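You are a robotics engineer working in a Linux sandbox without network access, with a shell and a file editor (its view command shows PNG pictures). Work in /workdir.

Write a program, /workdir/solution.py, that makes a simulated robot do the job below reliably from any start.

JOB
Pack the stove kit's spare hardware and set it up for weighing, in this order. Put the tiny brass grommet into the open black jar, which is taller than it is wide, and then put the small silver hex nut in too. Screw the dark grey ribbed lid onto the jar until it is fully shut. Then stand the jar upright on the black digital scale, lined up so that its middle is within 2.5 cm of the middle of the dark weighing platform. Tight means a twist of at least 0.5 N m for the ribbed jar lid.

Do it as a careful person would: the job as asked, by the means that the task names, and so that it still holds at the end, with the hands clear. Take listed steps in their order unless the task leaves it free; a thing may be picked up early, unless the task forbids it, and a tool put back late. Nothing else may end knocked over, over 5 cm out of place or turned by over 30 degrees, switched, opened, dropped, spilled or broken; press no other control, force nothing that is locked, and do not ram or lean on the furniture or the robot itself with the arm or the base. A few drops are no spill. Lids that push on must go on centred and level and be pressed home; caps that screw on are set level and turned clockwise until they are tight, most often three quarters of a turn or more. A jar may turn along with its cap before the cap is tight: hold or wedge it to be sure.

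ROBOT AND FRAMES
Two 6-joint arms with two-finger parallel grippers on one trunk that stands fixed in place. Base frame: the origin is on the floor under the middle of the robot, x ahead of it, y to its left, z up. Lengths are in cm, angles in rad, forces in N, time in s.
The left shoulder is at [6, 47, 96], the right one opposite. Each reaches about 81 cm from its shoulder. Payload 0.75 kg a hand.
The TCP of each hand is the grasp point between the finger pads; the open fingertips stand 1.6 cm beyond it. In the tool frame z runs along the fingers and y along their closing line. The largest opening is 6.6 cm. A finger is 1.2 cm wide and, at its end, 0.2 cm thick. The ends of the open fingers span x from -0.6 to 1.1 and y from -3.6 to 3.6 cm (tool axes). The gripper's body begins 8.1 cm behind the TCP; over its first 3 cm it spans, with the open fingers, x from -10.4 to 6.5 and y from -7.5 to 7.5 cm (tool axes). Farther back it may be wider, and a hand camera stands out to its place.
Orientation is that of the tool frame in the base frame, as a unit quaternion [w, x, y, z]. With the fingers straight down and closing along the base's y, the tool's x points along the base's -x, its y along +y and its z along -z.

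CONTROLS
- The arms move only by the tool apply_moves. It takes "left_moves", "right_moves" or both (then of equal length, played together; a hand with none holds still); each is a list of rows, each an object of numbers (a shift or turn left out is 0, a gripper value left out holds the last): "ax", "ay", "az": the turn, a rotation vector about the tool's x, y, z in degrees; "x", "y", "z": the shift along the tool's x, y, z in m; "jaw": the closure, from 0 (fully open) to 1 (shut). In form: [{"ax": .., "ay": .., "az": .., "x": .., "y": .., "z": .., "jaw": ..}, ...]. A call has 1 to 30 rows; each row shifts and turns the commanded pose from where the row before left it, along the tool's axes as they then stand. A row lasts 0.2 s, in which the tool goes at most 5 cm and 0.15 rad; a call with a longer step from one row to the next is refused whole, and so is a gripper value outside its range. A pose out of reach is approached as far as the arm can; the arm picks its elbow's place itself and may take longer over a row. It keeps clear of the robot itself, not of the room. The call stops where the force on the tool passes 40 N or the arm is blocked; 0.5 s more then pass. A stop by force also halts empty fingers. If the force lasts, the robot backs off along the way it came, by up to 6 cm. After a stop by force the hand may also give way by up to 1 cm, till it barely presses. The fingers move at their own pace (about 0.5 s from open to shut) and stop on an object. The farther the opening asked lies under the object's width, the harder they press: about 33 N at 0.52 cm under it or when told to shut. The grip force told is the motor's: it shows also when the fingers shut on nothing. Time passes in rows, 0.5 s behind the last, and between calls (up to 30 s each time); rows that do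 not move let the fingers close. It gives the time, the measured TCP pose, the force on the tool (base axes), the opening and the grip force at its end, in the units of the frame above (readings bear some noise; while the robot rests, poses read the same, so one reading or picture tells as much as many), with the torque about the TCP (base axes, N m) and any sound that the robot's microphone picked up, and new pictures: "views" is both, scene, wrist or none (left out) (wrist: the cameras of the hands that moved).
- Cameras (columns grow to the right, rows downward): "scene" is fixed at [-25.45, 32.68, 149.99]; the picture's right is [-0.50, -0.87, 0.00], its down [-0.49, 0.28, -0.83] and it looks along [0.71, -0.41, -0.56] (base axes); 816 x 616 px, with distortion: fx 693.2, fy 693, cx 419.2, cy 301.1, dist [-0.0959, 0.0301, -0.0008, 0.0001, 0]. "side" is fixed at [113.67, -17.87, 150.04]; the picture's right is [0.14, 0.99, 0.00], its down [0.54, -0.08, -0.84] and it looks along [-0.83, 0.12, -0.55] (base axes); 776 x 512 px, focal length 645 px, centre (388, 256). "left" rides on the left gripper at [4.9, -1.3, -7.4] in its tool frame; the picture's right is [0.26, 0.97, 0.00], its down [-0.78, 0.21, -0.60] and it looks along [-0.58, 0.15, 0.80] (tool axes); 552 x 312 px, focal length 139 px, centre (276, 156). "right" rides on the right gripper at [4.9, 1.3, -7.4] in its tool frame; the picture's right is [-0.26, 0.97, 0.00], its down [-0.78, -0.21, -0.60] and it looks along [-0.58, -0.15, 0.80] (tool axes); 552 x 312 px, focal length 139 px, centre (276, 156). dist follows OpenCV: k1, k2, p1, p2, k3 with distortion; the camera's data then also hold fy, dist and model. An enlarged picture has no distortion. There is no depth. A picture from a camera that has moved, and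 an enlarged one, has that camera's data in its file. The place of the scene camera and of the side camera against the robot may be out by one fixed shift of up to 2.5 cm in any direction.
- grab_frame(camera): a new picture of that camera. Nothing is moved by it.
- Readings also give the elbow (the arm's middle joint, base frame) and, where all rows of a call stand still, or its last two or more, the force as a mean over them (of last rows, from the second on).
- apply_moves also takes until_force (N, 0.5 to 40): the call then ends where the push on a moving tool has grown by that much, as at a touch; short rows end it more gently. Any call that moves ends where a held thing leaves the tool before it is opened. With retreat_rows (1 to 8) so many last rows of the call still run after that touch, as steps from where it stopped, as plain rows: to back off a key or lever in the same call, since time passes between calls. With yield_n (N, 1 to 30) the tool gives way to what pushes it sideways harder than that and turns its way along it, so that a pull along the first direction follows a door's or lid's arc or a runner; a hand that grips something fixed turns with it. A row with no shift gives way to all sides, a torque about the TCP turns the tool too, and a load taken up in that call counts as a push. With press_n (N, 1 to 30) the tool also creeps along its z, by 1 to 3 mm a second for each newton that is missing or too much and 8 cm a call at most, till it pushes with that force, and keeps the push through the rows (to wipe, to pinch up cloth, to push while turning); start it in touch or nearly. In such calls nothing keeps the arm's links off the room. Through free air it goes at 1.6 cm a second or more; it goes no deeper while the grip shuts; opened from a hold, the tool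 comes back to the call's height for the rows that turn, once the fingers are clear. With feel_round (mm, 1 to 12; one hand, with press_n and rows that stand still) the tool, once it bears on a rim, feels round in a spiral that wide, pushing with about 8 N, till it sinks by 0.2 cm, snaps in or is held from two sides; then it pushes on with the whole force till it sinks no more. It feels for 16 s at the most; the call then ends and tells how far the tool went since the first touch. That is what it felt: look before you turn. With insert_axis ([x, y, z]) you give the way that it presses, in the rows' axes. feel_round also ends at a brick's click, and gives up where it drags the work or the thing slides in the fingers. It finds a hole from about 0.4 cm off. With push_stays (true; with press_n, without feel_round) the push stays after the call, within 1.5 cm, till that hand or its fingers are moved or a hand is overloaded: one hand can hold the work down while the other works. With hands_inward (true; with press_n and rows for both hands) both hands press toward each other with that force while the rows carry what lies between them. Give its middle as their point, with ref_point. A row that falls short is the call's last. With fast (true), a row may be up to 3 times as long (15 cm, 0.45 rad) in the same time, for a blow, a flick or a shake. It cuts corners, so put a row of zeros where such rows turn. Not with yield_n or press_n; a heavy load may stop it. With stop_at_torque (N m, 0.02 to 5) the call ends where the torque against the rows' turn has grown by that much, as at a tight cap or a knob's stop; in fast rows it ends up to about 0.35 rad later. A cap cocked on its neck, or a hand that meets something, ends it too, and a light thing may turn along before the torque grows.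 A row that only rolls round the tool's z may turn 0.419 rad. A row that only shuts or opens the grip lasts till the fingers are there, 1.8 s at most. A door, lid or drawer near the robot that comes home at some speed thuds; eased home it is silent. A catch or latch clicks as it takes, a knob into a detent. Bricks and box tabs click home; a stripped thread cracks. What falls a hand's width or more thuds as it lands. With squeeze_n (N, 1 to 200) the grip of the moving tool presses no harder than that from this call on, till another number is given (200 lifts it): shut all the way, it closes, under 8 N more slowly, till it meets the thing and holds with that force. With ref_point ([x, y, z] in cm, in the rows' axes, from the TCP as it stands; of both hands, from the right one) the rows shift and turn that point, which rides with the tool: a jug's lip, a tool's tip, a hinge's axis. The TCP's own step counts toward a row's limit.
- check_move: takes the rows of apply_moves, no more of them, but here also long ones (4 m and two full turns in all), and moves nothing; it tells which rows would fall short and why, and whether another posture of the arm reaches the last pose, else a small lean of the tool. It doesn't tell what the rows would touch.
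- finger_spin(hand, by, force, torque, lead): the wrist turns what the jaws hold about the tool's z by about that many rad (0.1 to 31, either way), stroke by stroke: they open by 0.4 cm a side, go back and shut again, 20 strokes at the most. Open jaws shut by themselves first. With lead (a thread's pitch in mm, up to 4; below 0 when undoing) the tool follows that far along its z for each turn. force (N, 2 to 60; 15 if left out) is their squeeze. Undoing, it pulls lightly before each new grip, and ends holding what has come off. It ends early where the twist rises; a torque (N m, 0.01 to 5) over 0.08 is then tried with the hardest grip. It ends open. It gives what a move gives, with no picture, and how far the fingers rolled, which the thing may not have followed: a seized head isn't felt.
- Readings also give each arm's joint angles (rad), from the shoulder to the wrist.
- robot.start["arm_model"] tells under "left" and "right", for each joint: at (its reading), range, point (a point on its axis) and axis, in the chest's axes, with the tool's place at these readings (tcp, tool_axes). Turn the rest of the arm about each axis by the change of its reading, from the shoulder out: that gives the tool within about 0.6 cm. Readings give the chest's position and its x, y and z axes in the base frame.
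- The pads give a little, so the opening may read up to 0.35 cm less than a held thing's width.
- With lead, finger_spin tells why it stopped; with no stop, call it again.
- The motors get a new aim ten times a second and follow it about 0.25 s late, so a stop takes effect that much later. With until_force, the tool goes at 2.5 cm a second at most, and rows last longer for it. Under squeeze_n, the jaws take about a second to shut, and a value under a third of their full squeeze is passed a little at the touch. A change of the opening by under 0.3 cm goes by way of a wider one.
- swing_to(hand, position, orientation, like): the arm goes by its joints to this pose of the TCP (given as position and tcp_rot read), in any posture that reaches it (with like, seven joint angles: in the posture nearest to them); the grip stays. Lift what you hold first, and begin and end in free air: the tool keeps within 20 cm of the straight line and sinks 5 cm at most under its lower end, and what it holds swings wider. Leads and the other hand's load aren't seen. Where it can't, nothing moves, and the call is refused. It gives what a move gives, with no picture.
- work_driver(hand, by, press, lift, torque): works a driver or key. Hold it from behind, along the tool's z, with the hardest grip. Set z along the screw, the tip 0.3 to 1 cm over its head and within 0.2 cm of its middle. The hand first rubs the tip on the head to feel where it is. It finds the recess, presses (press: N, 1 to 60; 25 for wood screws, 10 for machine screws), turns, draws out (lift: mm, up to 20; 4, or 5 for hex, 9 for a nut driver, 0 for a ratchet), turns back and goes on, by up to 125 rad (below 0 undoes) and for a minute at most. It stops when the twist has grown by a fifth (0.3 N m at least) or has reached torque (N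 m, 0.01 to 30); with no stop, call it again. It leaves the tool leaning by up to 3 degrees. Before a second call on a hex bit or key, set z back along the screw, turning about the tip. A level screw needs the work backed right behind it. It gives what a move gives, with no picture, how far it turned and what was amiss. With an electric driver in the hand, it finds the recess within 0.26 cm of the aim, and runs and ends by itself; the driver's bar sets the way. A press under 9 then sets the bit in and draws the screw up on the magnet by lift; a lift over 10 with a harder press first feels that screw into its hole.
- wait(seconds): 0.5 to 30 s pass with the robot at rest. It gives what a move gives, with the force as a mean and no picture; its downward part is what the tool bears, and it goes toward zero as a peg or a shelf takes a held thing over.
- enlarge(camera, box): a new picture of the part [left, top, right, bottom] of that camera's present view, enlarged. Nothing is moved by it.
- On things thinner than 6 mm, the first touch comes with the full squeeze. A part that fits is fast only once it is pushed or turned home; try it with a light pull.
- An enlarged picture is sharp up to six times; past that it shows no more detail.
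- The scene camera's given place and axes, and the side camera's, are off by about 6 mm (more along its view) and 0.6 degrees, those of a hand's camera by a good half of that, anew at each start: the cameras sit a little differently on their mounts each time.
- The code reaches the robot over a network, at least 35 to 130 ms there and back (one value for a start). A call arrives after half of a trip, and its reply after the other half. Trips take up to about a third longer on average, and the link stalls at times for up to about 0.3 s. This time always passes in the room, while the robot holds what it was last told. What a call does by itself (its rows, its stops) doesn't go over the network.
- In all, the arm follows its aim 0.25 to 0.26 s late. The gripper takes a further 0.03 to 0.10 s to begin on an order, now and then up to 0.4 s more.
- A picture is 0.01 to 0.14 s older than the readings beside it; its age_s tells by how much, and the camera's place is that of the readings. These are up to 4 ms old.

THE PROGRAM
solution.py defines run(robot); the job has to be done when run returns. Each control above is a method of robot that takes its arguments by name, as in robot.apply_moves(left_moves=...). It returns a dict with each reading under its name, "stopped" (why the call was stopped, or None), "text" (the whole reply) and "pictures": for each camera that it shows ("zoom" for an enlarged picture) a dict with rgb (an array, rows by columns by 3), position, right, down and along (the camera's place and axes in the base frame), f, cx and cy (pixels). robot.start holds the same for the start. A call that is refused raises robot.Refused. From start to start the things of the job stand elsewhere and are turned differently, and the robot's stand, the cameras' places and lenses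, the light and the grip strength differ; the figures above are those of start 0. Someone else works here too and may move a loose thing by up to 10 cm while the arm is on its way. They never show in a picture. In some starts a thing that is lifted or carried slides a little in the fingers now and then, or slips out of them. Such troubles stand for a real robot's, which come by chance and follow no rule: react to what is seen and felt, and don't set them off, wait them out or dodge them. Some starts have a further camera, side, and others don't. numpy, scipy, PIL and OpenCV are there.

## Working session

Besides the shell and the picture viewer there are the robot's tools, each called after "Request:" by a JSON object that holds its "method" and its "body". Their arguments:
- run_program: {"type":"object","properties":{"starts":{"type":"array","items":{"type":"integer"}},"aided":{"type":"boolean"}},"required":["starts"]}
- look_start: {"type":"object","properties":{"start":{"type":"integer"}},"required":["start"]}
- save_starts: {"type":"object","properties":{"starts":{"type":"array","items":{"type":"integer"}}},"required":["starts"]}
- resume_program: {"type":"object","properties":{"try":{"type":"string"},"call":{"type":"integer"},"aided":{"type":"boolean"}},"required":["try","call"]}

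Start 0 reads:
time_s: 0.0
left_position: [33.67, 31.94, 112.35]
left_tcp_rot: [-0.003, 0.001, 1.0, 0.003]
left_ft_force: [0.3, 0.3, 0.4]
left_moment: [-0.07, -0.04, 0.0]
left_gripper_width: 6.61
left_grip_force: 0.0
left_joint angles: [0.499, -0.122, 0.0, 1.497, -0.002, 1.777, 0.497]
left_elbow: [7.98, 45.88, 126.2]
right_position: [30.03, -47.0, 115.85]
right_tcp_rot: [-0.003, -0.002, 1.0, -0.001]
right_ft_force: [1.0, -1.1, -0.3]
right_moment: [0.01, -0.04, -0.02]
right_gripper_width: 6.61
right_grip_force: 0.1
right_joint angles: [0.0, -0.337, 0.0, 1.583, -0.002, 1.901, -0.003]
right_elbow: [1.74, -46.84, 126.53]
chest position: [-0.0, 0.0, 95.99]
chest axes: [[1.0, 0.0, 0.0], [0.0, 1.0, 0.0], [0.0, 0.0, 1.0]]
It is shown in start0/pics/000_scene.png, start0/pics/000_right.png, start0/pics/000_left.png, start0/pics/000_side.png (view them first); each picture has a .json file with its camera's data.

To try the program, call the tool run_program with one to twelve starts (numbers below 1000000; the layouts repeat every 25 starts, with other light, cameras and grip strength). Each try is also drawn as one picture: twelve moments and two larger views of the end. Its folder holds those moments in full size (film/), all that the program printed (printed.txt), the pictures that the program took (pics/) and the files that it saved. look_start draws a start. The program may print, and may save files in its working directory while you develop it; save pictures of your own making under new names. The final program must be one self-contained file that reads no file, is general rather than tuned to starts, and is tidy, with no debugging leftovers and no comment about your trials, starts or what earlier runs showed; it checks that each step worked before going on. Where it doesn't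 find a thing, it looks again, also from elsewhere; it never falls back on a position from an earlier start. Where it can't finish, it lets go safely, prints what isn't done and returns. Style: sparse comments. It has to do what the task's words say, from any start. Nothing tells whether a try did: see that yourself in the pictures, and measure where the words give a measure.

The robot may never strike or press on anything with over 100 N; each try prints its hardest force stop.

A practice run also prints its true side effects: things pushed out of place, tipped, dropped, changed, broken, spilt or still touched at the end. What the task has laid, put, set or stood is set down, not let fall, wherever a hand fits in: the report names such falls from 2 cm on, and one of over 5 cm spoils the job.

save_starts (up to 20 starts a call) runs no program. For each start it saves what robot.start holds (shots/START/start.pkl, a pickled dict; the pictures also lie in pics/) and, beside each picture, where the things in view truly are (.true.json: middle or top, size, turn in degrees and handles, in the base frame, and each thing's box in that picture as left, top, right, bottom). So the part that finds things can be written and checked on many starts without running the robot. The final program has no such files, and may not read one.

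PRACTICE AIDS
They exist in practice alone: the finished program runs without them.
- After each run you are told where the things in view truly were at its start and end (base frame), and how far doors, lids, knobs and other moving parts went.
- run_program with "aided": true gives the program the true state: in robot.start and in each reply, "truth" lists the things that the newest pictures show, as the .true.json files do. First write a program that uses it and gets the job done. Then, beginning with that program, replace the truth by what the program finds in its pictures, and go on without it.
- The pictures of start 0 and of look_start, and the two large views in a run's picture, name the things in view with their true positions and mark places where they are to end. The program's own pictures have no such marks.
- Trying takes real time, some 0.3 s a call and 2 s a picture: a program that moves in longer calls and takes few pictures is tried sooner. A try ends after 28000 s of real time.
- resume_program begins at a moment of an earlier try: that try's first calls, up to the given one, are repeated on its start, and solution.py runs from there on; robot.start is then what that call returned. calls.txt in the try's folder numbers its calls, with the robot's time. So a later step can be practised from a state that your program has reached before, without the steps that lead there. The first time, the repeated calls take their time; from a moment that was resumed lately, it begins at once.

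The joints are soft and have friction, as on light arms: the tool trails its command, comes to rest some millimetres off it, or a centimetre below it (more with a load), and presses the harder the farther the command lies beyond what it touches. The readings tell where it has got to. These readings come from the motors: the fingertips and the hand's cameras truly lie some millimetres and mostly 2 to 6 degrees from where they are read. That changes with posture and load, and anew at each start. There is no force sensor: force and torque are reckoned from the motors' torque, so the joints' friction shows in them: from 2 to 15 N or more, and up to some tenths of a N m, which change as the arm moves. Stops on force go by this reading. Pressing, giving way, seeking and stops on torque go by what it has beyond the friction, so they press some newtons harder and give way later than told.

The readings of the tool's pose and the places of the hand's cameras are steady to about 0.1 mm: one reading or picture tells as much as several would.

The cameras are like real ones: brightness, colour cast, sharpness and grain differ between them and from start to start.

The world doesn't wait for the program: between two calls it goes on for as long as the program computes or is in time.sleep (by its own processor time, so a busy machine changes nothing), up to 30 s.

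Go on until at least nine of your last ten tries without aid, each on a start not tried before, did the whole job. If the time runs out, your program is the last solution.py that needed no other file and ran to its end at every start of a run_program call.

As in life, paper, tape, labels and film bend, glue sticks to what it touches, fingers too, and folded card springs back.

```bash
cd /workdir; ls -laR . | head -50; nproc; free -g; python3 -c "import cv2, scipy, numpy; print(cv2.__version__, scipy.__version__, numpy.__version__)"; python3 --version; pip list 2>/dev/null
```

```text
.:
total 16
drwxr-xr-x  4 agent agent 4096 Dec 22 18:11 .
drwxr-xr-x 22 root  root  4096 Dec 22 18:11 ..
drwxr-xr-x  2 agent agent 4096 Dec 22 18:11 pics
drwxr-xr-x  3 agent agent 4096 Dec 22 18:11 start0

./pics:
total 8
drwxr-xr-x 2 agent agent 4096 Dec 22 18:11 .
drwxr-xr-x 4 agent agent 4096 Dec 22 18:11 ..

./start0:
total 12
drwxr-xr-x 3 agent agent 4096 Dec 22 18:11 .
drwxr-xr-x 4 agent agent 4096 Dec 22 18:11 ..
drwxr-xr-x 2 agent agent 4096 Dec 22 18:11 pics

./start0/pics:
total 1628
drwxr-xr-x 2 agent agent   4096 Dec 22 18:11 .
drwxr-xr-x 3 agent agent   4096 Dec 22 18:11 ..
-rw-r--r-- 1 agent agent    196 Jan  1  1970 000_left.json
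-rw-r--r-- 1 agent agent 253779 Jan  1  1970 000_left.png
-rw-r--r-- 1 agent agent    197 Jan  1  1970 000_right.json
-rw-r--r-- 1 agent agent 209068 Jan  1  1970 000_right.png
-rw-r--r-- 1 agent agent    274 Jan  1  1970 000_scene.json
-rw-r--r-- 1 agent agent 665769 Jan  1  1970 000_scene.png
-rw-r--r-- 1 agent agent    197 Jan  1  1970 000_side.json
-rw-r--r-- 1 agent agent 507466 Jan  1  1970 000_side.png
2
               total        used        free      shared  buff/cache   available
Mem:               3           0           3           0           0           3
Swap:              0           0           0
4.12.0 1.16.1 2.3.5
Python 3.13.15
```

View /workdir/start0/pics/000_scene.png

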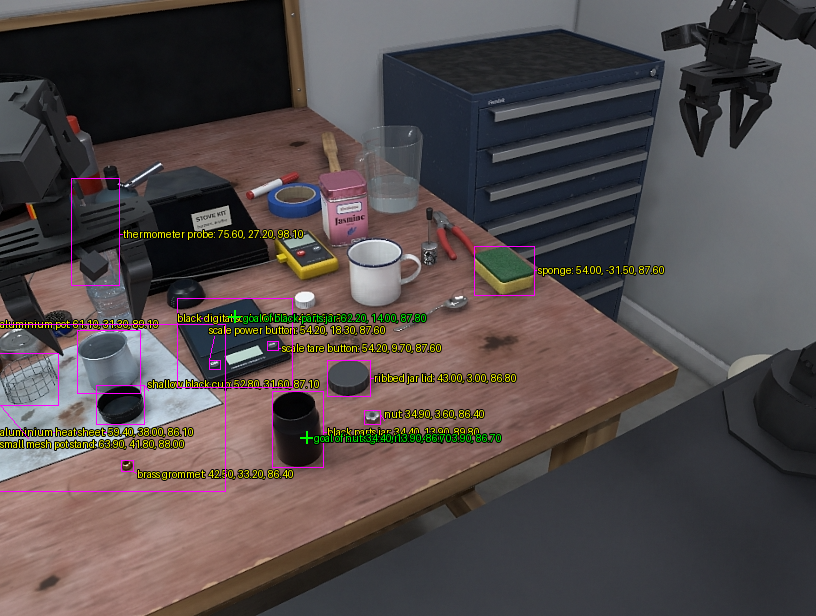

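View /workdir/start0/pics/000_right.png

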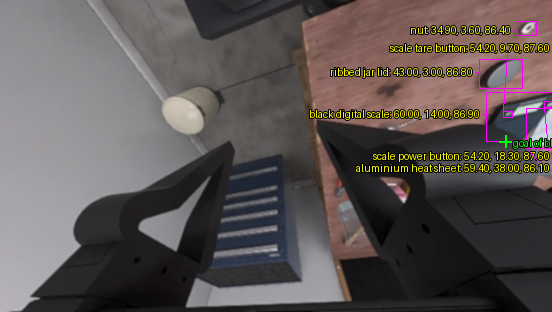

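View /workdir/start0/pics/000_left.png

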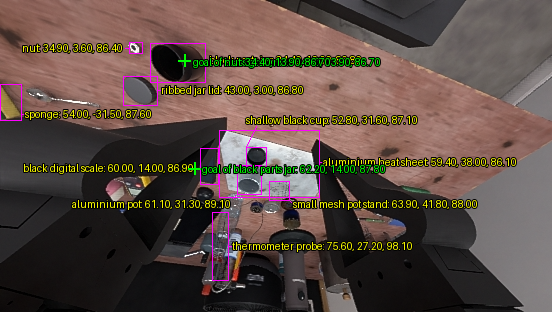

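View /workdir/start0/pics/000_side.png

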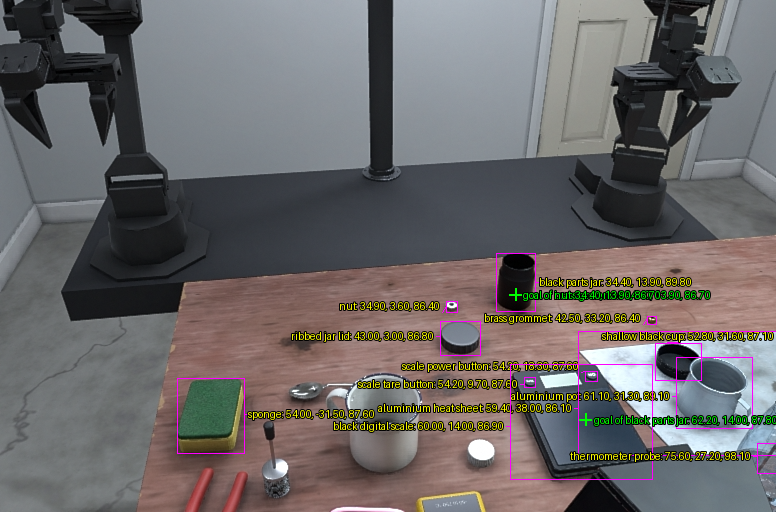

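Request:
{"method": "save_starts", "body": {"starts": [0,1,2,3,4,5,6,7,8,9,10,11,12,13,14,15,16,17,18,19]}}

```text
shots/0: start.pkl, pics/000_scene.true.json, pics/000_right.true.json, pics/000_left.true.json, pics/000_side.true.json
shots/1: start.pkl, pics/000_scene.true.json, pics/000_right.true.json, pics/000_left.true.json, pics/000_side.true.json
shots/2: start.pkl, pics/000_scene.true.json, pics/000_right.true.json, pics/000_left.true.json, pics/000_side.true.json
shots/3: start.pkl, pics/000_scene.true.json, pics/000_right.true.json, pics/000_left.true.json, pics/000_side.true.json
shots/4: start.pkl, pics/000_scene.true.json, pics/000_right.true.json, pics/000_left.true.json, pics/000_side.true.json
shots/5: start.pkl, pics/000_scene.true.json, pics/000_right.true.json, pics/000_left.true.json, pics/000_side.true.json
shots/6: start.pkl, pics/000_scene.true.json, pics/000_right.true.json, pics/000_left.true.json, pics/000_side.true.json
shots/7: start.pkl, pics/000_scene.true.json, pics/000_right.true.json, pics/000_left.true.json, pics/000_side.true.json
shots/8: start.pkl, pics/000_scene.true.json, pics/000_right.true.json, pics/000_left.true.json, pics/000_side.true.json
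shots/9: start.pkl, pics/000_scene.true.json, pics/000_right.true.json, pics/000_left.true.json, pics/000_side.true.json
shots/10: start.pkl, pics/000_scene.true.json, pics/000_right.true.json, pics/000_left.true.json, pics/000_side.true.json
shots/11: start.pkl, pics/000_scene.true.json, pics/000_right.true.json, pics/000_left.true.json, pics/000_side.true.json
shots/12: start.pkl, pics/000_scene.true.json, pics/000_right.true.json, pics/000_left.true.json, pics/000_side.true.json
shots/13: start.pkl, pics/000_scene.true.json, pics/000_right.true.json, pics/000_left.true.json, pics/000_side.true.json
shots/14: start.pkl, pics/000_scene.true.json, pics/000_right.true.json, pics/000_left.true.json, pics/000_side.true.json
shots/15: start.pkl, pics/000_scene.true.json, pics/000_right.true.json, pics/000_left.true.json, pics/000_side.true.json
shots/16: start.pkl, pics/000_scene.true.json, pics/000_right.true.json, pics/000_left.true.json, pics/000_side.true.json
shots/17: start.pkl, pics/000_scene.true.json, pics/000_right.true.json, pics/000_left.true.json, pics/000_side.true.json
shots/18: start.pkl, pics/000_scene.true.json, pics/000_right.true.json, pics/000_left.true.json, pics/000_side.true.json
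shots/19: start.pkl, pics/000_scene.true.json, pics/000_right.true.json, pics/000_left.true.json, pics/000_side.true.json
```

```bash
cd /workdir; cat start0/pics/*.json; ls -R shots | head -40; ls pics | head -20
```

```text
{"position": [28.91, 30.69, 119.83], "right": [-0.2558, 0.9667, 0.0082], "down": [0.7802, 0.2014, 0.5922], "along": [0.5709, 0.1579, -0.8057], "f": 138.9, "cx": 276.0, "cy": 156.0, "age_s": 0.091}{"position": [25.33, -45.66, 123.32], "right": [0.2514, 0.9678, -0.0029], "down": [0.7801, -0.201, 0.5926], "along": [0.5729, -0.1512, -0.8055], "f": 138.9, "cx": 276.0, "cy": 156.0, "age_s": 0.07}{"position": [-25.45, 32.68, 149.99], "right": [-0.501, -0.8654, 0.0], "down": [-0.4875, 0.2822, -0.8262], "along": [0.715, -0.414, -0.5633], "f": 693.2, "cx": 419.2, "cy": 301.1, "fy": 693.0, "dist": [-0.0959, 0.0301, -0.0008, 0.0001, 0], "model": "radial", "age_s": 0.092}{"position": [113.67, -17.87, 150.04], "right": [0.1431, 0.9897, 0.0], "down": [0.5415, -0.0783, -0.8371], "along": [-0.8285, 0.1198, -0.5471], "f": 645.2, "cx": 388.0, "cy": 256.0, "age_s": 0.066}shots:
0
1
10
11
12
13
14
15
16
17
18
19
2
3
4
5
6
7
8
9

shots/0:
pics
start.pkl

shots/0/pics:
000_left.json
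000_left.png
000_left.true.json
000_right.json
000_right.png
000_right.true.json
000_scene.json
000_scene.png
000_scene.true.json
000_side.json
000_side.png
000_side.true.json
```

Request:
{"method": "save_starts", "body": {"starts": [20,21,22,23,24,25,26,27,28,29,30,31,32,33,34,35,36,37,38,39]}}

```text
shots/20: start.pkl, pics/000_scene.true.json, pics/000_right.true.json, pics/000_left.true.json, pics/000_side.true.json
shots/21: start.pkl, pics/000_scene.true.json, pics/000_right.true.json, pics/000_left.true.json, pics/000_side.true.json
shots/22: start.pkl, pics/000_scene.true.json, pics/000_right.true.json, pics/000_left.true.json, pics/000_side.true.json
shots/23: start.pkl, pics/000_scene.true.json, pics/000_right.true.json, pics/000_left.true.json, pics/000_side.true.json
shots/24: start.pkl, pics/000_scene.true.json, pics/000_right.true.json, pics/000_left.true.json, pics/000_side.true.json
shots/25: start.pkl, pics/000_scene.true.json, pics/000_right.true.json, pics/000_left.true.json, pics/000_side.true.json
shots/26: start.pkl, pics/000_scene.true.json, pics/000_right.true.json, pics/000_left.true.json, pics/000_side.true.json
shots/27: start.pkl, pics/000_scene.true.json, pics/000_right.true.json, pics/000_left.true.json, pics/000_side.true.json
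shots/28: start.pkl, pics/000_scene.true.json, pics/000_right.true.json, pics/000_left.true.json, pics/000_side.true.json
shots/29: start.pkl, pics/000_scene.true.json, pics/000_right.true.json, pics/000_left.true.json, pics/000_side.true.json
shots/30: start.pkl, pics/000_scene.true.json, pics/000_right.true.json, pics/000_left.true.json, pics/000_side.true.json
shots/31: start.pkl, pics/000_scene.true.json, pics/000_right.true.json, pics/000_left.true.json, pics/000_side.true.json
shots/32: start.pkl, pics/000_scene.true.json, pics/000_right.true.json, pics/000_left.true.json, pics/000_side.true.json
shots/33: start.pkl, pics/000_scene.true.json, pics/000_right.true.json, pics/000_left.true.json, pics/000_side.true.json
shots/34: start.pkl, pics/000_scene.true.json, pics/000_right.true.json, pics/000_left.true.json, pics/000_side.true.json
shots/35: start.pkl, pics/000_scene.true.json, pics/000_right.true.json, pics/000_left.true.json, pics/000_side.true.json
shots/36: start.pkl, pics/000_scene.true.json, pics/000_right.true.json, pics/000_left.true.json, pics/000_side.true.json
shots/37: start.pkl, pics/000_scene.true.json, pics/000_right.true.json, pics/000_left.true.json, pics/000_side.true.json
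shots/38: start.pkl, pics/000_scene.true.json, pics/000_right.true.json, pics/000_left.true.json, pics/000_side.true.json
shots/39: start.pkl, pics/000_scene.true.json, pics/000_right.true.json, pics/000_left.true.json, pics/000_side.true.json
```

```bash
cd /workdir; cat shots/0/pics/000_scene.true.json; python3 -c "
import pickle
d=pickle.load(open('shots/0/start.pkl','rb'))
for k,v in d.items():
    if k=='pictures':
        for c,p in v.items(): print(c,{a:(b.shape if hasattr(b,'shape') and b.ndim==3 else b) for a,b in p.items()})
    else: print(k,repr(v))
"
```

```text
{"time_s": 0.0, "things": [{"name": "brass grommet", "centre": [42.5, 33.2, 86.4], "size": [1.4, 1.3, 0.7], "yaw": 156.0, "tilt": 0, "foot_top_z": [86.0, 86.7], "box": [121, 460, 133, 471]}, {"name": "black parts jar", "centre": [34.4, 13.9, 89.8], "size": [5.6, 5.6, 7.6], "yaw": 111.0, "tilt": 0, "foot_top_z": [86.0, 93.6], "box": [272, 391, 323, 467]}, {"name": "nut", "centre": [34.9, 3.6, 86.4], "size": [1.9, 1.6, 0.8], "yaw": 108.0, "tilt": 0, "foot_top_z": [86.0, 86.8], "box": [364, 410, 380, 424]}, {"name": "scale platform", "top": [62.2, 14.0, 87.8], "size": [10.4, 10.4], "yaw": -90.0}, {"name": "shallow black cup", "centre": [52.8, 31.6, 87.1], "size": [5.6, 5.6, 1.9], "yaw": -90.0, "tilt": 0, "foot_top_z": [86.2, 88.1], "box": [96, 385, 144, 424]}, {"name": "scale power button", "centre": [54.2, 18.3, 87.6], "handles": [[54.2, 18.3, 87.9]], "moves": "slides", "axis": [0.0, 0.0, -1.0], "now": -0.0, "shut_open": [0.0, 0.2], "box": [209, 360, 220, 369]}, {"name": "aluminium pot", "centre": [61.1, 31.3, 89.1], "size": [6.8, 7.8, 5.9], "yaw": -90.0, "tilt": 0, "foot_top_z": [86.2, 92.0], "box": [77, 330, 140, 393]}, {"name": "aluminium heat sheet", "centre": [59.4, 38.0, 86.1], "size": [37.1, 23.8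, 0.2], "yaw": -90.0, "tilt": 0, "foot_top_z": [86.0, 86.2], "box": [-12, 324, 225, 491]}, {"name": "scale tare button", "centre": [54.2, 9.7, 87.6], "handles": [[54.2, 9.7, 87.9]], "moves": "slides", "axis": [0.0, 0.0, -1.0], "now": -0.0, "shut_open": [0.0, 0.2], "box": [267, 341, 278, 350]}, {"name": "ribbed jar lid", "centre": [43.0, 3.0, 86.8], "size": [5.6, 5.6, 1.7], "yaw": -90.0, "tilt": 0, "foot_top_z": [86.0, 87.7], "box": [327, 360, 370, 396]}, {"name": "sponge", "centre": [54.0, -31.5, 87.6], "corners": [[58.7, -28.9, 86.3], [49.8, -28.1, 86.3], [49.3, -34.1, 86.3], [58.2, -34.9, 87.7]], "top_z": 89.2, "box": [474, 246, 534, 295]}, {"name": "small mesh pot stand", "centre": [63.9, 41.8, 88.0], "size": [7.1, 5.6, 3.7], "yaw": -62.0, "tilt": 0, "foot_top_z": [86.2, 89.8], "box": [-1, 353, 58, 405]}, {"name": "black digital scale", "centre": [60.0, 14.0, 86.9], "size": [12.5, 17.0, 1.8], "yaw": -90.0, "tilt": 0, "foot_top_z": [86.0, 87.8], "box": [177, 298, 292, 387]}, {"name": "thermometer probe", "centre": [75.6, 27.2, 98.1], "size": [1.0, 1.0, 23.6], "yaw": -90.0, "tilt": 7, "foot_top_z": [86.3, 109.9], "box": [71, 178, 119, 285]}]}stopped None
text 'time_s: 0.0\nleft_position: [33.67, 31.94, 112.35]\nleft_tcp_rot: [-0.003, 0.001, 1.0, 0.003]\nleft_ft_force: [0.3, 0.3, 0.4]\nleft_moment: [-0.07, -0.04, 0.0]\nleft_gripper_width: 6.61\nleft_grip_force: 0.0\nleft_joint angles: [0.499, -0.122, 0.0, 1.497, -0.002, 1.777, 0.497]\nleft_elbow: [7.98, 45.88, 126.2]\nright_position: [30.03, -47.0, 115.85]\nright_tcp_rot: [-0.003, -0.002, 1.0, -0.001]\nright_ft_force: [1.0, -1.1, -0.3]\nright_moment: [0.01, -0.04, -0.02]\nright_gripper_width: 6.61\nright_grip_force: 0.1\nright_joint angles: [0.0, -0.337, 0.0, 1.583, -0.002, 1.901, -0.003]\nright_elbow: [1.74, -46.84, 126.53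]\nchest position: [-0.0, 0.0, 95.99]\nchest axes: [[1.0, 0.0, 0.0], [0.0, 1.0, 0.0], [0.0, 0.0, 1.0]]'
time_s 0.0
left_position [33.67, 31.94, 112.35]
left_tcp_rot [-0.003, 0.001, 1.0, 0.003]
left_ft_force [0.3, 0.3, 0.4]
left_moment [-0.07, -0.04, 0.0]
left_gripper_width 6.61
left_grip_force 0.0
left_joint angles [0.499, -0.122, 0.0, 1.497, -0.002, 1.777, 0.497]
left_elbow [7.98, 45.88, 126.2]
right_position [30.03, -47.0, 115.85]
right_tcp_rot [-0.003, -0.002, 1.0, -0.001]
right_ft_force [1.0, -1.1, -0.3]
right_moment [0.01, -0.04, -0.02]
right_gripper_width 6.61
right_grip_force 0.1
right_joint angles [0.0, -0.337, 0.0, 1.583, -0.002, 1.901, -0.003]
right_elbow [1.74, -46.84, 126.53]
chest position [-0.0, 0.0, 95.99]
chest axes [[1.0, 0.0, 0.0], [0.0, 1.0, 0.0], [0.0, 0.0, 1.0]]
scene {'position': array([-25.45,  32.68, 149.99]), 'right': array([-0.501 , -0.8654,  0.    ]), 'down': array([-0.4875,  0.2822, -0.8262]), 'along': array([ 0.715 , -0.414 , -0.5633]), 'f': 693.2, 'cx': 419.2, 'cy': 301.1, 'fy': 693.0, 'dist': array([-0.0959,  0.0301, -0.0008,  0.0001,  0.    ]), 'model': 'radial', 'age_s': 0.092, 'rgb': (616, 816, 3)}
right {'position': array([ 25.33, -45.66, 123.32]), 'right': array([ 0.2514,  0.9678, -0.0029]), 'down': array([ 0.7801, -0.201 ,  0.5926]), 'along': array([ 0.5729, -0.1512, -0.8055]), 'f': 138.9, 'cx': 276.0, 'cy': 156.0, 'age_s': 0.07, 'rgb': (312, 552, 3)}
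left {'position': array([ 28.91,  30.69, 119.83]), 'right': array([-0.2558,  0.9667,  0.0082]), 'down': array([0.7802, 0.2014, 0.5922]), 'along': array([ 0.5709,  0.1579, -0.8057]), 'f': 138.9, 'cx': 276.0, 'cy': 156.0, 'age_s': 0.091, 'rgb': (312, 552, 3)}
side {'position': array([113.67, -17.87, 150.04]), 'right': array([0.1431, 0.9897, 0.    ]), 'down': array([ 0.5415, -0.0783, -0.8371]), 'along': array([-0.8285,  0.1198, -0.5471]), 'f': 645.2, 'cx': 388.0, 'cy': 256.0, 'age_s': 0.066, 'rgb': (512, 776, 3)}
arm_model {'left': {'at': [0.49969, -0.12147, 0.0, 1.49697, -0.00227, 1.7764, 0.49742], 'range': [[-3.05433, 3.05433], [-1.81514, 1.22173], [0.0, 0.0], [0.03491, 3.10669], [-3.05433, 3.05433], [-1.8326, 2.19911], [-3.05433, 3.05433]], 'point': [[6.0, 47.0, -4.8], [6.0, 47.0, 0.0], [6.0, 47.0, 0.0], [8.0, 45.91, 30.5], [25.22, 36.51, 34.38], [33.83, 31.81, 36.32], [33.74, 31.88, 25.85]], 'axis': [[0.0, 0.0, -1.0], [0.4792, 0.8777, 0.0], [0.0, 0.0, 0.0], [0.4792, 0.8777, 0.0], [-0.8611, 0.4701, -0.194], [0.4788, 0.8779, 0.0022], [0.0081, -0.0069, 0.9999]], 'slides': [False, False, False, False, False, False, False], 'tcp': [33.68, 31.95, 16.35], 'tool_axes': [[-1.0, 0.0009, 0.0073], [0.001, 1.0, 0.0069], [-0.0073, 0.0069, -1.0]]}, 'right': {'at': [0.00052, -0.33667, 0.0, 1.58371, -0.00105, 1.90101, -0.00436], 'range': [[-3.05433, 3.05433], [-1.81514, 1.22173], [0.0, 0.0], [0.03491, 3.10669], [-3.05433, 3.05433], [-1.8326, 2.19911], [-3.05433, 3.05433]], 'point': [[6.0, -47.0, -4.81], [6.0, -47.0, 0.0], [6.0, -47.0, 0.0], [1.71, -47.0, 30.28], [20.67, -46.99, 36.65], [30.15, -46.99, 39.83], [30.08, -47.0, 29.35]], 'axis': [[0.0, 0.0, 1.0], [-0.0006, 1.0, 0.0], [0.0, 0.0, 0.0], [-0.0006, 1.0, 0.0], [0.948, 0.0005, 0.3182], [-0.0002, 1.0, -0.001], [-0.0064, -0.001, -1.0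]], 'slides': [False, False, False, False, False, False, False], 'tcp': [30.03, -47.01, 19.85], 'tool_axes': [[-1.0, -0.0038, 0.0056], [-0.0038, 1.0, -0.001], [-0.0056, -0.001, -1.0]]}}
```

```bash
cd /workdir; cat > tab.py <<'E'
import json,pickle,glob,numpy as np
for s in range(40):
    T={}
    for f in glob.glob(f'shots/{s}/pics/*.true.json'):
        for t in json.load(open(f))['things']: T[t['name']]=t
    d=pickle.load(open(f'shots/{s}/start.pkl','rb'))
    o=f'{s:2d} '
    for n in ['brass grommet','nut','black parts jar','ribbed jar lid','scale platform']:
        t=T.get(n)
        if t is None: o+=f'{n[:5]} NONE '; continue
        c=t.get('centre',t.get('top'))
        o+=f"| {c[0]:.0f},{c[1]:.0f},{c[2]:.1f} {'x'.join(str(x) for x in t['size'])} y{t['yaw']:.0f}"
    print(o)
print()
for s in range(40):
    d=pickle.load(open(f'shots/{s}/start.pkl','rb'))
    P=d['pictures']
    print(s,d['left_position'],d['right_position'],d['chest position'],list(P),P['scene']['position'],P['scene']['along'],P['scene']['f'],P['scene']['rgb'].shape,P['left']['f'],P['left']['rgb'].shape, 'dist' in P['left'], P['side']['position'] if 'side' in P else None)
E
python3 tab.py
```

```text
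 0 | 42,33,86.4 1.4x1.3x0.7 y156| 35,4,86.4 1.9x1.6x0.8 y108| 34,14,89.8 5.6x5.6x7.6 y111| 43,3,86.8 5.6x5.6x1.7 y-90| 62,14,87.8 10.4x10.4 y-90
 1 | 37,26,86.4 1.4x1.3x0.7 y-154| 26,8,86.4 1.9x1.6x0.8 y92| 33,12,89.8 5.6x5.6x7.6 y14| 43,8,86.8 5.6x5.6x1.7 y-90| 62,19,87.8 10.4x10.4 y-90
 2 | 30,30,86.4 1.4x1.3x0.7 y166| 35,4,86.4 1.9x1.6x0.8 y-155| 33,12,89.8 5.6x5.6x7.6 y-57| 43,3,86.8 5.6x5.6x1.7 y-90| 62,14,87.8 10.4x10.4 y-90
 3 | 27,14,86.4 1.4x1.3x0.7 y102| 34,8,86.4 1.9x1.6x0.8 y148| 32,2,89.8 5.6x5.6x7.6 y-88| 43,-2,86.8 5.6x5.6x1.7 y-90| 62,9,87.8 10.4x10.4 y-90
 4 | 33,21,86.4 1.4x1.3x0.7 y-69| 30,8,86.4 1.9x1.6x0.8 y-58| 31,15,89.8 5.6x5.6x7.6 y-125| 43,3,86.8 5.6x5.6x1.7 y-90| 62,14,87.8 10.4x10.4 y-90
 5 | 31,22,86.4 1.4x1.3x0.7 y-20| 36,5,86.4 1.9x1.6x0.8 y-164| 39,16,89.8 5.6x5.6x7.6 y169| 43,3,86.8 5.6x5.6x1.7 y-90| 62,14,87.8 10.4x10.4 y-90
 6 | 34,16,86.4 1.4x1.3x0.7 y-106| 37,7,86.4 1.9x1.6x0.8 y165| 49,14,89.8 5.6x5.6x7.6 y-95| 48,3,86.8 5.6x5.6x1.7 y-90| 67,14,87.8 10.4x10.4 y-90
 7 | 25,25,86.4 1.4x1.3x0.7 y155| 26,7,86.4 1.9x1.6x0.8 y-97| 41,16,89.8 5.6x5.6x7.6 y75| 43,3,86.8 5.6x5.6x1.7 y-90| 62,14,87.8 10.4x10.4 y-90
 8 | 36,20,86.4 1.4x1.3x0.7 y-12| 27,11,86.4 1.9x1.6x0.8 y-4| 45,19,89.8 5.6x5.6x7.6 y-88| 43,8,86.8 5.6x5.6x1.7 y-90| 62,19,87.8 10.4x10.4 y-90
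 9 | 32,13,86.4 1.4x1.3x0.7 y161| 40,-10,86.4 1.9x1.6x0.8 y139| 33,-3,89.8 5.6x5.6x7.6 y35| 43,-17,86.8 5.6x5.6x1.7 y-90| 62,-6,87.8 10.4x10.4 y-90
10 | 34,38,86.4 1.4x1.3x0.7 y-94| 36,1,86.4 1.9x1.6x0.8 y-122| 43,16,89.8 5.6x5.6x7.6 y1| 43,8,86.8 5.6x5.6x1.7 y-90| 62,19,87.8 10.4x10.4 y-90
11 | 41,33,86.4 1.4x1.3x0.7 y9| 26,8,86.4 1.9x1.6x0.8 y-4| 31,13,89.8 5.6x5.6x7.6 y-85| 43,8,86.8 5.6x5.6x1.7 y-90| 62,19,87.8 10.4x10.4 y-90
12 | 36,38,86.4 1.4x1.3x0.7 y-47| 28,11,86.4 1.9x1.6x0.8 y171| 32,17,89.8 5.6x5.6x7.6 y93ribbe NONE | 62,14,87.8 10.4x10.4 y-90
13 | 29,14,86.4 1.4x1.3x0.7 y-30| 27,18,86.4 1.9x1.6x0.8 y-34| 36,19,89.8 5.6x5.6x7.6 y-3| 43,3,86.8 5.6x5.6x1.7 y-90| 62,14,87.8 10.4x10.4 y-90
14 | 34,26,86.4 1.4x1.3x0.7 y-109| 23,8,86.4 1.9x1.6x0.8 y53| 39,19,89.8 5.6x5.6x7.6 y-74| 43,3,86.8 5.6x5.6x1.7 y-90| 62,14,87.8 10.4x10.4 y-90
15 | 28,-12,86.4 1.4x1.3x0.7 y-42| 25,-16,86.4 1.9x1.6x0.8 y-51| 42,-11,89.8 5.6x5.6x7.6 y-172| 43,-27,86.8 5.6x5.6x1.7 y-90| 62,-16,87.8 10.4x10.4 y-90
16 | 33,19,86.4 1.4x1.3x0.7 y-96| 31,1,86.4 1.9x1.6x0.8 y-38| 43,13,89.8 5.6x5.6x7.6 y89| 43,3,86.8 5.6x5.6x1.7 y-90| 62,14,87.8 10.4x10.4 y-90
17 | 43,29,86.4 1.4x1.3x0.7 y143| 29,15,86.4 1.9x1.6x0.8 y141| 36,19,89.8 5.6x5.6x7.6 y-72| 48,8,86.8 5.6x5.6x1.7 y-90| 67,19,87.8 10.4x10.4 y-90
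18 | 38,40,86.4 1.4x1.3x0.7 y-1| 38,14,86.4 1.9x1.6x0.8 y-93| 33,19,89.8 5.6x5.6x7.6 y-20| 43,3,86.8 5.6x5.6x1.7 y-90| 62,14,87.8 10.4x10.4 y-90
19 | 31,32,86.4 1.4x1.3x0.7 y22| 22,11,86.4 1.9x1.6x0.8 y154| 29,20,89.8 5.6x5.6x7.6 y-40ribbe NONE | 62,19,87.8 10.4x10.4 y-90
20 | 45,26,86.4 1.4x1.3x0.7 y170| 34,-2,86.4 1.9x1.6x0.8 y-142| 45,8,89.8 5.6x5.6x7.6 y-148| 43,-2,86.8 5.6x5.6x1.7 y-90| 62,9,87.8 10.4x10.4 y-90
21 | 31,27,86.4 1.4x1.3x0.7 y-149| 28,10,86.4 1.9x1.6x0.8 y-90| 43,11,89.8 5.6x5.6x7.6 y1| 48,3,86.8 5.6x5.6x1.7 y-90| 67,14,87.8 10.4x10.4 y-90
22 | 43,27,86.4 1.4x1.3x0.7 y43| 26,14,86.4 1.9x1.6x0.8 y-9| 32,18,89.8 5.6x5.6x7.6 y21| 43,3,86.8 5.6x5.6x1.7 y-90| 62,14,87.8 10.4x10.4 y-90
23 | 44,11,86.4 1.4x1.3x0.7 y126| 35,14,86.4 1.9x1.6x0.8 y101| 43,19,89.8 5.6x5.6x7.6 y-71| 43,3,86.8 5.6x5.6x1.7 y-90| 62,14,87.8 10.4x10.4 y-90
24 | 40,32,86.4 1.4x1.3x0.7 y102| 28,18,86.4 1.9x1.6x0.8 y143| 35,20,89.8 5.6x5.6x7.6 y26ribbe NONE | 62,14,87.8 10.4x10.4 y-90
25 | 42,33,86.4 1.4x1.3x0.7 y156| 35,4,86.4 1.9x1.6x0.8 y108| 34,14,89.8 5.6x5.6x7.6 y111| 43,3,86.8 5.6x5.6x1.7 y-90| 62,14,87.8 10.4x10.4 y-90
26 | 37,26,86.4 1.4x1.3x0.7 y-154| 26,8,86.4 1.9x1.6x0.8 y92| 33,12,89.8 5.6x5.6x7.6 y14| 43,8,86.8 5.6x5.6x1.7 y-90| 62,19,87.8 10.4x10.4 y-90
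27 | 30,30,86.4 1.4x1.3x0.7 y166| 35,4,86.4 1.9x1.6x0.8 y-155| 33,12,89.8 5.6x5.6x7.6 y-57| 43,3,86.8 5.6x5.6x1.7 y-90| 62,14,87.8 10.4x10.4 y-90
28 | 27,14,86.4 1.4x1.3x0.7 y102| 34,8,86.4 1.9x1.6x0.8 y148| 32,2,89.8 5.6x5.6x7.6 y-88| 43,-2,86.8 5.6x5.6x1.7 y-90| 62,9,87.8 10.4x10.4 y-90
29 | 33,21,86.4 1.4x1.3x0.7 y-69| 30,8,86.4 1.9x1.6x0.8 y-58| 31,15,89.8 5.6x5.6x7.6 y-125| 43,3,86.8 5.6x5.6x1.7 y-90| 62,14,87.8 10.4x10.4 y-90
30 | 31,22,86.4 1.4x1.3x0.7 y-20| 36,5,86.4 1.9x1.6x0.8 y-164| 39,16,89.8 5.6x5.6x7.6 y169| 43,3,86.8 5.6x5.6x1.7 y-90| 62,14,87.8 10.4x10.4 y-90
31 | 34,16,86.4 1.4x1.3x0.7 y-106| 37,7,86.4 1.9x1.6x0.8 y165| 49,14,89.8 5.6x5.6x7.6 y-95| 48,3,86.8 5.6x5.6x1.7 y-90| 67,14,87.8 10.4x10.4 y-90
32 | 25,25,86.4 1.4x1.3x0.7 y155| 26,7,86.4 1.9x1.6x0.8 y-97| 41,16,89.8 5.6x5.6x7.6 y75| 43,3,86.8 5.6x5.6x1.7 y-90| 62,14,87.8 10.4x10.4 y-90
33 | 36,20,86.4 1.4x1.3x0.7 y-12| 27,11,86.4 1.9x1.6x0.8 y-4| 45,19,89.8 5.6x5.6x7.6 y-88| 43,8,86.8 5.6x5.6x1.7 y-90| 62,19,87.8 10.4x10.4 y-90
34 | 32,13,86.4 1.4x1.3x0.7 y161| 40,-10,86.4 1.9x1.6x0.8 y139| 33,-3,89.8 5.6x5.6x7.6 y35| 43,-17,86.8 5.6x5.6x1.7 y-90| 62,-6,87.8 10.4x10.4 y-90
35 | 34,38,86.4 1.4x1.3x0.7 y-94| 36,1,86.4 1.9x1.6x0.8 y-122| 43,16,89.8 5.6x5.6x7.6 y1| 43,8,86.8 5.6x5.6x1.7 y-90| 62,19,87.8 10.4x10.4 y-90
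36 | 41,33,86.4 1.4x1.3x0.7 y9| 26,8,86.4 1.9x1.6x0.8 y-4| 31,13,89.8 5.6x5.6x7.6 y-85| 43,8,86.8 5.6x5.6x1.7 y-90| 62,19,87.8 10.4x10.4 y-90
37 | 36,38,86.4 1.4x1.3x0.7 y-47| 28,11,86.4 1.9x1.6x0.8 y171| 32,17,89.8 5.6x5.6x7.6 y93| 43,3,86.8 5.6x5.6x1.7 y-90| 62,14,87.8 10.4x10.4 y-90
38 | 29,14,86.4 1.4x1.3x0.7 y-30| 27,18,86.4 1.9x1.6x0.8 y-34| 36,19,89.8 5.6x5.6x7.6 y-3| 43,3,86.8 5.6x5.6x1.7 y-90| 62,14,87.8 10.4x10.4 y-90
39 | 34,26,86.4 1.4x1.3x0.7 y-109| 23,8,86.4 1.9x1.6x0.8 y53| 39,19,89.8 5.6x5.6x7.6 y-74| 43,3,86.8 5.6x5.6x1.7 y-90| 62,14,87.8 10.4x10.4 y-90

0 [33.67, 31.94, 112.35] [30.03, -47.0, 115.85] [-0.0, 0.0, 95.99] ['scene', 'right', 'left', 'side'] [-25.45  32.68 149.99] [ 0.715  -0.414  -0.5633] 693.2 (616, 816, 3) 138.9 (312, 552, 3) False [113.67 -17.87 150.04]
1 [39.34, 42.27, 112.33] [30.08, -47.03, 115.83] [-0.02, 0.01, 95.99] ['scene', 'right', 'left', 'side'] [ 71.67 -45.46 175.94] [-0.3525  0.5774 -0.7365] 766.2 (616, 816, 3) 138.9 (312, 552, 3) False [ 52.85  30.16 187.28]
2 [31.38, 32.13, 115.66] [30.05, -46.98, 115.85] [0.01, 0.01, 95.99] ['scene', 'right', 'left', 'side'] [ 70.45  64.31 137.92] [-0.4202 -0.7696 -0.4807] 696.5 (616, 816, 3) 138.9 (312, 552, 3) False [ 62.07 -69.12 159.81]
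3 [28.81, 20.7, 112.26] [28.2, -6.84, 112.13] [0.01, 0.01, 95.98] ['scene', 'right', 'left', 'side'] [-29.12  50.91 121.14] [ 0.7533 -0.6252 -0.2044] 766.2 (616, 816, 3) 138.9 (312, 552, 3) False [ 47.53  74.33 145.81]
4 [32.39, 26.43, 112.32] [30.08, -46.99, 115.83] [0.01, 0.01, 95.99] ['scene', 'right', 'left', 'side'] [ 94.84 -92.73 167.35] [-0.5044  0.7202 -0.4763] 766.2 (616, 816, 3) 138.9 (312, 552, 3) False [102.26 -22.07 155.79]
5 [28.79, 20.6, 114.51] [28.65, -4.74, 112.15] [-0.01, -0.02, 95.99] ['scene', 'right', 'left', 'side'] [ 40.13   0.67 183.3 ] [-0.0386  0.1461 -0.9885] 766.2 (616, 816, 3) 138.9 (312, 552, 3) False [ 95.35  36.05 149.93]
6 [32.44, 26.5, 112.29] [30.06, -47.0, 115.82] [0.02, 0.01, 96.0] ['scene', 'right', 'left', 'side'] [ 33.54  71.53 118.98] [ 0.0842 -0.976  -0.2007] 654.5 (616, 816, 3) 138.9 (312, 552, 3) False [119.49  51.34 169.83]
7 [28.91, 30.28, 112.39] [30.03, -46.97, 115.86] [0.0, 0.0, 96.01] ['scene', 'right', 'left', 'side'] [ 83.94 -44.27 163.56] [-0.4657  0.5922 -0.6576] 766.2 (616, 816, 3) 138.9 (312, 552, 3) False [ 19.34 -67.5  163.82]
8 [30.81, 32.94, 112.39] [30.07, -47.02, 115.82] [-0.0, 0.0, 95.99] ['scene', 'right', 'left', 'side'] [ -9.    25.26 166.92] [ 0.536  -0.3458 -0.7701] 673.6 (616, 816, 3) 138.9 (312, 552, 3) False [ 34.96 -11.08 190.61]
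9 [28.45, 5.8, 112.16] [29.76, -19.21, 112.25] [0.0, -0.01, 96.02] ['scene', 'right', 'left', 'side'] [ 82.23  49.36 145.38] [-0.5794 -0.635  -0.5109] 766.2 (616, 816, 3) 138.9 (312, 552, 3) False [ 79.62 -38.8  161.46]
10 [30.79, 35.22, 114.88] [30.03, -47.03, 115.81] [0.01, -0.0, 95.99] ['scene', 'right', 'left', 'side'] [ 92.45  50.   154.62] [-0.6293 -0.4616 -0.6252] 666.4 (616, 816, 3) 138.9 (312, 552, 3) False [ 92.44 -57.16 154.91]
11 [33.1, 32.79, 112.35] [30.04, -46.99, 115.84] [0.01, -0.0, 96.0] ['scene', 'right', 'left', 'side'] [-25.87  31.98 151.66] [ 0.7073 -0.3964 -0.5853] 683.9 (616, 816, 3) 138.9 (312, 552, 3) False [ 54.3  -74.61 158.52]
12 [33.03, 37.93, 114.68] [30.07, -46.99, 115.85] [-0.03, 0.0, 96.0] ['scene', 'right', 'left', 'side'] [107.51  33.14 148.98] [-0.7684 -0.3138 -0.5577] 683.2 (616, 816, 3) 138.9 (312, 552, 3) False [ 75.41 -73.34 149.33]
13 [37.42, 38.96, 112.3] [30.04, -46.99, 115.84] [-0.0, -0.0, 96.0] ['scene', 'right', 'left', 'side'] [-17.27  39.19 158.57] [ 0.6202 -0.4223 -0.6611] 653.3 (616, 816, 3) 138.9 (312, 552, 3) False [ 90.78 -46.97 158.72]
14 [31.35, 27.76, 112.33] [30.09, -47.01, 115.85] [-0.02, 0.0, 96.01] ['scene', 'right', 'left', 'side'] [ 24.45  71.4  121.19] [ 0.1729 -0.9473 -0.2697] 613.4 (616, 816, 3) 138.9 (312, 552, 3) False [ 17.22 -61.39 168.28]
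15 [39.71, 46.98, 111.85] [31.98, -32.3, 112.38] [-0.01, -0.02, 96.02] ['scene', 'right', 'left', 'side'] [-14.7  -35.15 165.52] [ 0.5748  0.3908 -0.7189] 766.2 (616, 816, 3) 138.9 (312, 552, 3) False [ 79.75 -46.02 161.79]
16 [33.68, 30.66, 112.39] [28.31, -6.36, 112.14] [-0.01, -0.0, 95.99] ['scene', 'right', 'left', 'side'] [ 85.01  68.48 128.72] [-0.5878 -0.7413 -0.3241] 751.9 (616, 816, 3) 138.9 (312, 552, 3) False [ 58.58 -27.86 169.01]
17 [33.42, 29.94, 112.26] [30.06, -47.01, 115.81] [-0.02, -0.0, 96.02] ['scene', 'right', 'left', 'side'] [ 49.32  72.14 133.43] [-0.0998 -0.8822 -0.4602] 643.9 (616, 816, 3) 138.9 (312, 552, 3) False [102.96 -51.88 148.26]
18 [31.5, 31.56, 112.38] [30.04, -46.96, 115.85] [0.02, -0.01, 96.0] ['scene', 'right', 'left', 'side'] [ 43.36   1.27 196.37] [-0.1038  0.1412 -0.9845] 766.2 (616, 816, 3) 138.9 (312, 552, 3) False [ 35.83 -68.39 168.76]
19 [31.04, 44.75, 115.53] [30.02, -47.03, 115.89] [0.0, -0.02, 96.02] ['scene', 'right', 'left', 'side'] [ -6.06  39.89 173.07] [ 0.4468 -0.4263 -0.7865] 705.7 (616, 816, 3) 138.9 (312, 552, 3) False [ 91.19  23.48 173.06]
20 [30.3, 18.44, 112.26] [27.97, -7.87, 112.16] [-0.0, -0.0, 95.99] ['scene', 'right', 'left', 'side'] [ 27.79  75.04 133.45] [ 0.1672 -0.8969 -0.4094] 699.5 (616, 816, 3) 138.9 (312, 552, 3) False [ 85.61 -17.96 159.15]
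21 [31.36, 27.67, 112.39] [30.06, -47.04, 115.79] [0.01, 0.02, 96.0] ['scene', 'right', 'left', 'side'] [ 38.57 -28.55 190.33] [-9.000e-04  4.194e-01 -9.078e-01] 766.2 (616, 816, 3) 138.9 (312, 552, 3) False [-18.27  51.57 123.65]
22 [37.16, 33.91, 112.31] [30.03, -47.0, 115.82] [0.01, 0.01, 96.0] ['scene', 'right', 'left', 'side'] [-13.51  45.01 148.8 ] [ 0.613  -0.536  -0.5805] 720.1 (616, 816, 3) 138.9 (312, 552, 3) False [ 89.74 -57.83 149.08]
23 [28.52, 21.11, 112.26] [30.05, -47.01, 115.86] [0.02, -0.01, 96.0] ['scene', 'right', 'left', 'side'] [ 88.23 -36.36 169.55] [-0.4918  0.5055 -0.709 ] 766.2 (616, 816, 3) 138.9 (312, 552, 3) False [ 72.59  41.8  159.37]
24 [26.94, 32.02, 119.79] [30.05, -47.01, 115.87] [0.01, 0.0, 96.0] ['scene', 'right', 'left', 'side'] [ 21.9   75.31 126.47] [ 0.2024 -0.9135 -0.3528] 630.9 (616, 816, 3) 138.9 (312, 552, 3) False [ 95.63 -47.76 158.77]
25 [32.21, 33.45, 115.58] [30.02, -47.0, 115.87] [-0.01, -0.01, 96.02] ['scene', 'right', 'left', 'side'] [114.49 -15.51 149.2 ] [-0.8352  0.0989 -0.5409] 646.0 (616, 816, 3) 138.9 (312, 552, 3) False [ 76.08  60.02 149.04]
26 [32.39, 26.56, 112.29] [30.07, -47.02, 115.81] [-0.02, 0.01, 95.99] ['scene', 'right', 'left', 'side'] [-33.38  24.47 135.75] [ 0.8367 -0.3723 -0.4017] 693.5 (616, 816, 3) 138.9 (312, 552, 3) False [ 25.84 -66.43 168.86]
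27 [29.92, 29.26, 112.33] [30.06, -46.99, 115.85] [0.0, 0.01, 96.0] ['scene', 'right', 'left', 'side'] [-21.5   52.03 125.81] [ 0.6876 -0.6551 -0.3132] 685.7 (616, 816, 3) 138.9 (312, 552, 3) False [101.93 -29.03 158.75]
28 [25.86, 13.23, 112.2] [28.03, -7.44, 112.15] [-0.0, 0.02, 96.0] ['scene', 'right', 'left', 'side'] [ 76.52  68.35 125.22] [-0.4961 -0.8222 -0.2789] 747.2 (616, 816, 3) 138.9 (312, 552, 3) False [ 87.88  10.52 165.25]
29 [30.35, 28.79, 116.43] [30.07, -46.99, 115.83] [-0.02, 0.01, 96.02] ['scene', 'right', 'left', 'side'] [ 19.72  -4.12 186.21] [ 0.1791  0.2008 -0.9631] 766.2 (616, 816, 3) 138.9 (312, 552, 3) False [ 89.82  14.99 164.28]
30 [32.35, 26.54, 112.29] [28.59, -5.05, 112.14] [-0.01, -0.02, 96.01] ['scene', 'right', 'left', 'side'] [ 26.23   5.74 182.87] [ 0.1233  0.1234 -0.9847] 766.2 (616, 816, 3) 138.9 (312, 552, 3) False [ 38.34 -49.46 155.45]
31 [27.68, 22.23, 116.54] [30.06, -47.01, 115.8] [0.0, 0.01, 96.01] ['scene', 'right', 'left', 'side'] [ 65.33  66.52 123.  ] [-0.3319 -0.897  -0.292 ] 634.6 (616, 816, 3) 138.9 (312, 552, 3) False [ 83.2  -61.03 161.01]
32 [31.59, 27.49, 112.36] [30.04, -46.99, 115.84] [0.0, 0.02, 95.99] ['scene', 'right', 'left', 'side'] [ 21.54  -0.37 189.54] [ 0.1289  0.2014 -0.971 ] 766.2 (616, 816, 3) 138.9 (312, 552, 3) False [ 71.95 -46.27 172.67]
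33 [31.2, 27.96, 117.01] [30.06, -47.03, 115.86] [-0.02, -0.02, 95.98] ['scene', 'right', 'left', 'side'] [-10.01  21.16 166.19] [ 0.5431 -0.3206 -0.7761] 675.1 (616, 816, 3) 138.9 (312, 552, 3) False [ 75.21 -55.89 166.67]
34 [26.76, 11.25, 112.22] [26.58, -11.7, 112.19] [0.0, 0.01, 95.99] ['scene', 'right', 'left', 'side'] [ 59.2   59.71 151.71] [-0.3154 -0.7493 -0.5824] 747.6 (616, 816, 3) 138.9 (312, 552, 3) False [ 72.62 -32.98 169.23]
35 [27.06, 22.83, 116.34] [30.05, -47.03, 115.84] [-0.01, 0.01, 96.0] ['scene', 'right', 'left', 'side'] [ 74.85  70.4  142.15] [-0.4975 -0.7061 -0.5038] 704.5 (616, 816, 3) 138.9 (312, 552, 3) False [103.49   3.98 168.48]
36 [31.4, 27.73, 114.93] [30.05, -47.02, 115.83] [-0.0, 0.01, 95.99] ['scene', 'right', 'left', 'side'] [ 23.94  77.58 123.28] [ 0.1712 -0.9372 -0.3038] 632.6 (616, 816, 3) 138.9 (312, 552, 3) False [ 69.13 -62.35 165.75]
37 [29.38, 29.79, 112.37] [30.06, -47.0, 115.81] [-0.02, 0.01, 96.01] ['scene', 'right', 'left', 'side'] [ 62.15 -67.28 165.12] [-0.3068  0.6988 -0.6461] 757.8 (616, 816, 3) 138.9 (312, 552, 3) False [-22.99  23.44 164.94]
38 [32.83, 32.21, 115.39] [30.03, -47.01, 115.85] [-0.01, 0.01, 96.0] ['scene', 'right', 'left', 'side'] [ 15.7  -14.29 186.92] [ 0.2201  0.2998 -0.9283] 766.2 (616, 816, 3) 138.9 (312, 552, 3) False [ 62.62  37.9  171.73]
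39 [33.78, 35.37, 115.33] [30.1, -47.02, 115.87] [0.02, -0.01, 96.01] ['scene', 'right', 'left', 'side'] [  6.39  43.13 168.14] [ 0.3901 -0.4217 -0.8185] 766.2 (616, 816, 3) 138.9 (312, 552, 3) False [ 51.16 -63.1  168.39]
```

```bash
cd /workdir; mkdir -p v; cat > mont.py <<'E'
import cv2,sys,numpy as np
def mont(files,out,cols=3,w=660):
    ims=[]
    for f in files:
        im=cv2.imread(f) if isinstance(f,str) else f
        im=cv2.resize(im,(w,int(im.shape[0]*w/im.shape[1])),interpolation=cv2.INTER_AREA if im.shape[1]>w else cv2.INTER_CUBIC)
        if isinstance(f,str): cv2.putText(im,f[-32:],(5,15),0,.5,(0,255,255),1)
        ims.append(im)
    h=max(i.shape[0] for i in ims)
    ims=[cv2.copyMakeBorder(i,0,h-i.shape[0],0,0,0) for i in ims]
    while len(ims)%cols: ims.append(np.zeros_like(ims[0]))
    cv2.imwrite(out,np.vstack([np.hstack(ims[i:i+cols]) for i in range(0,len(ims),cols)]))
if __name__=='__main__':
    mont(sys.argv[4:],sys.argv[1],int(sys.argv[2]),int(sys.argv[3]))
E
python3 mont.py v/a.png 3 660 shots/{1,2,3,4,5,6,7,8,9}/pics/000_scene.png; python3 mont.py v/b.png 3 660 shots/{1,2,3,4,5,6,7,8,9,10,12,15}/pics/000_left.png
```

```text
(no output)
```

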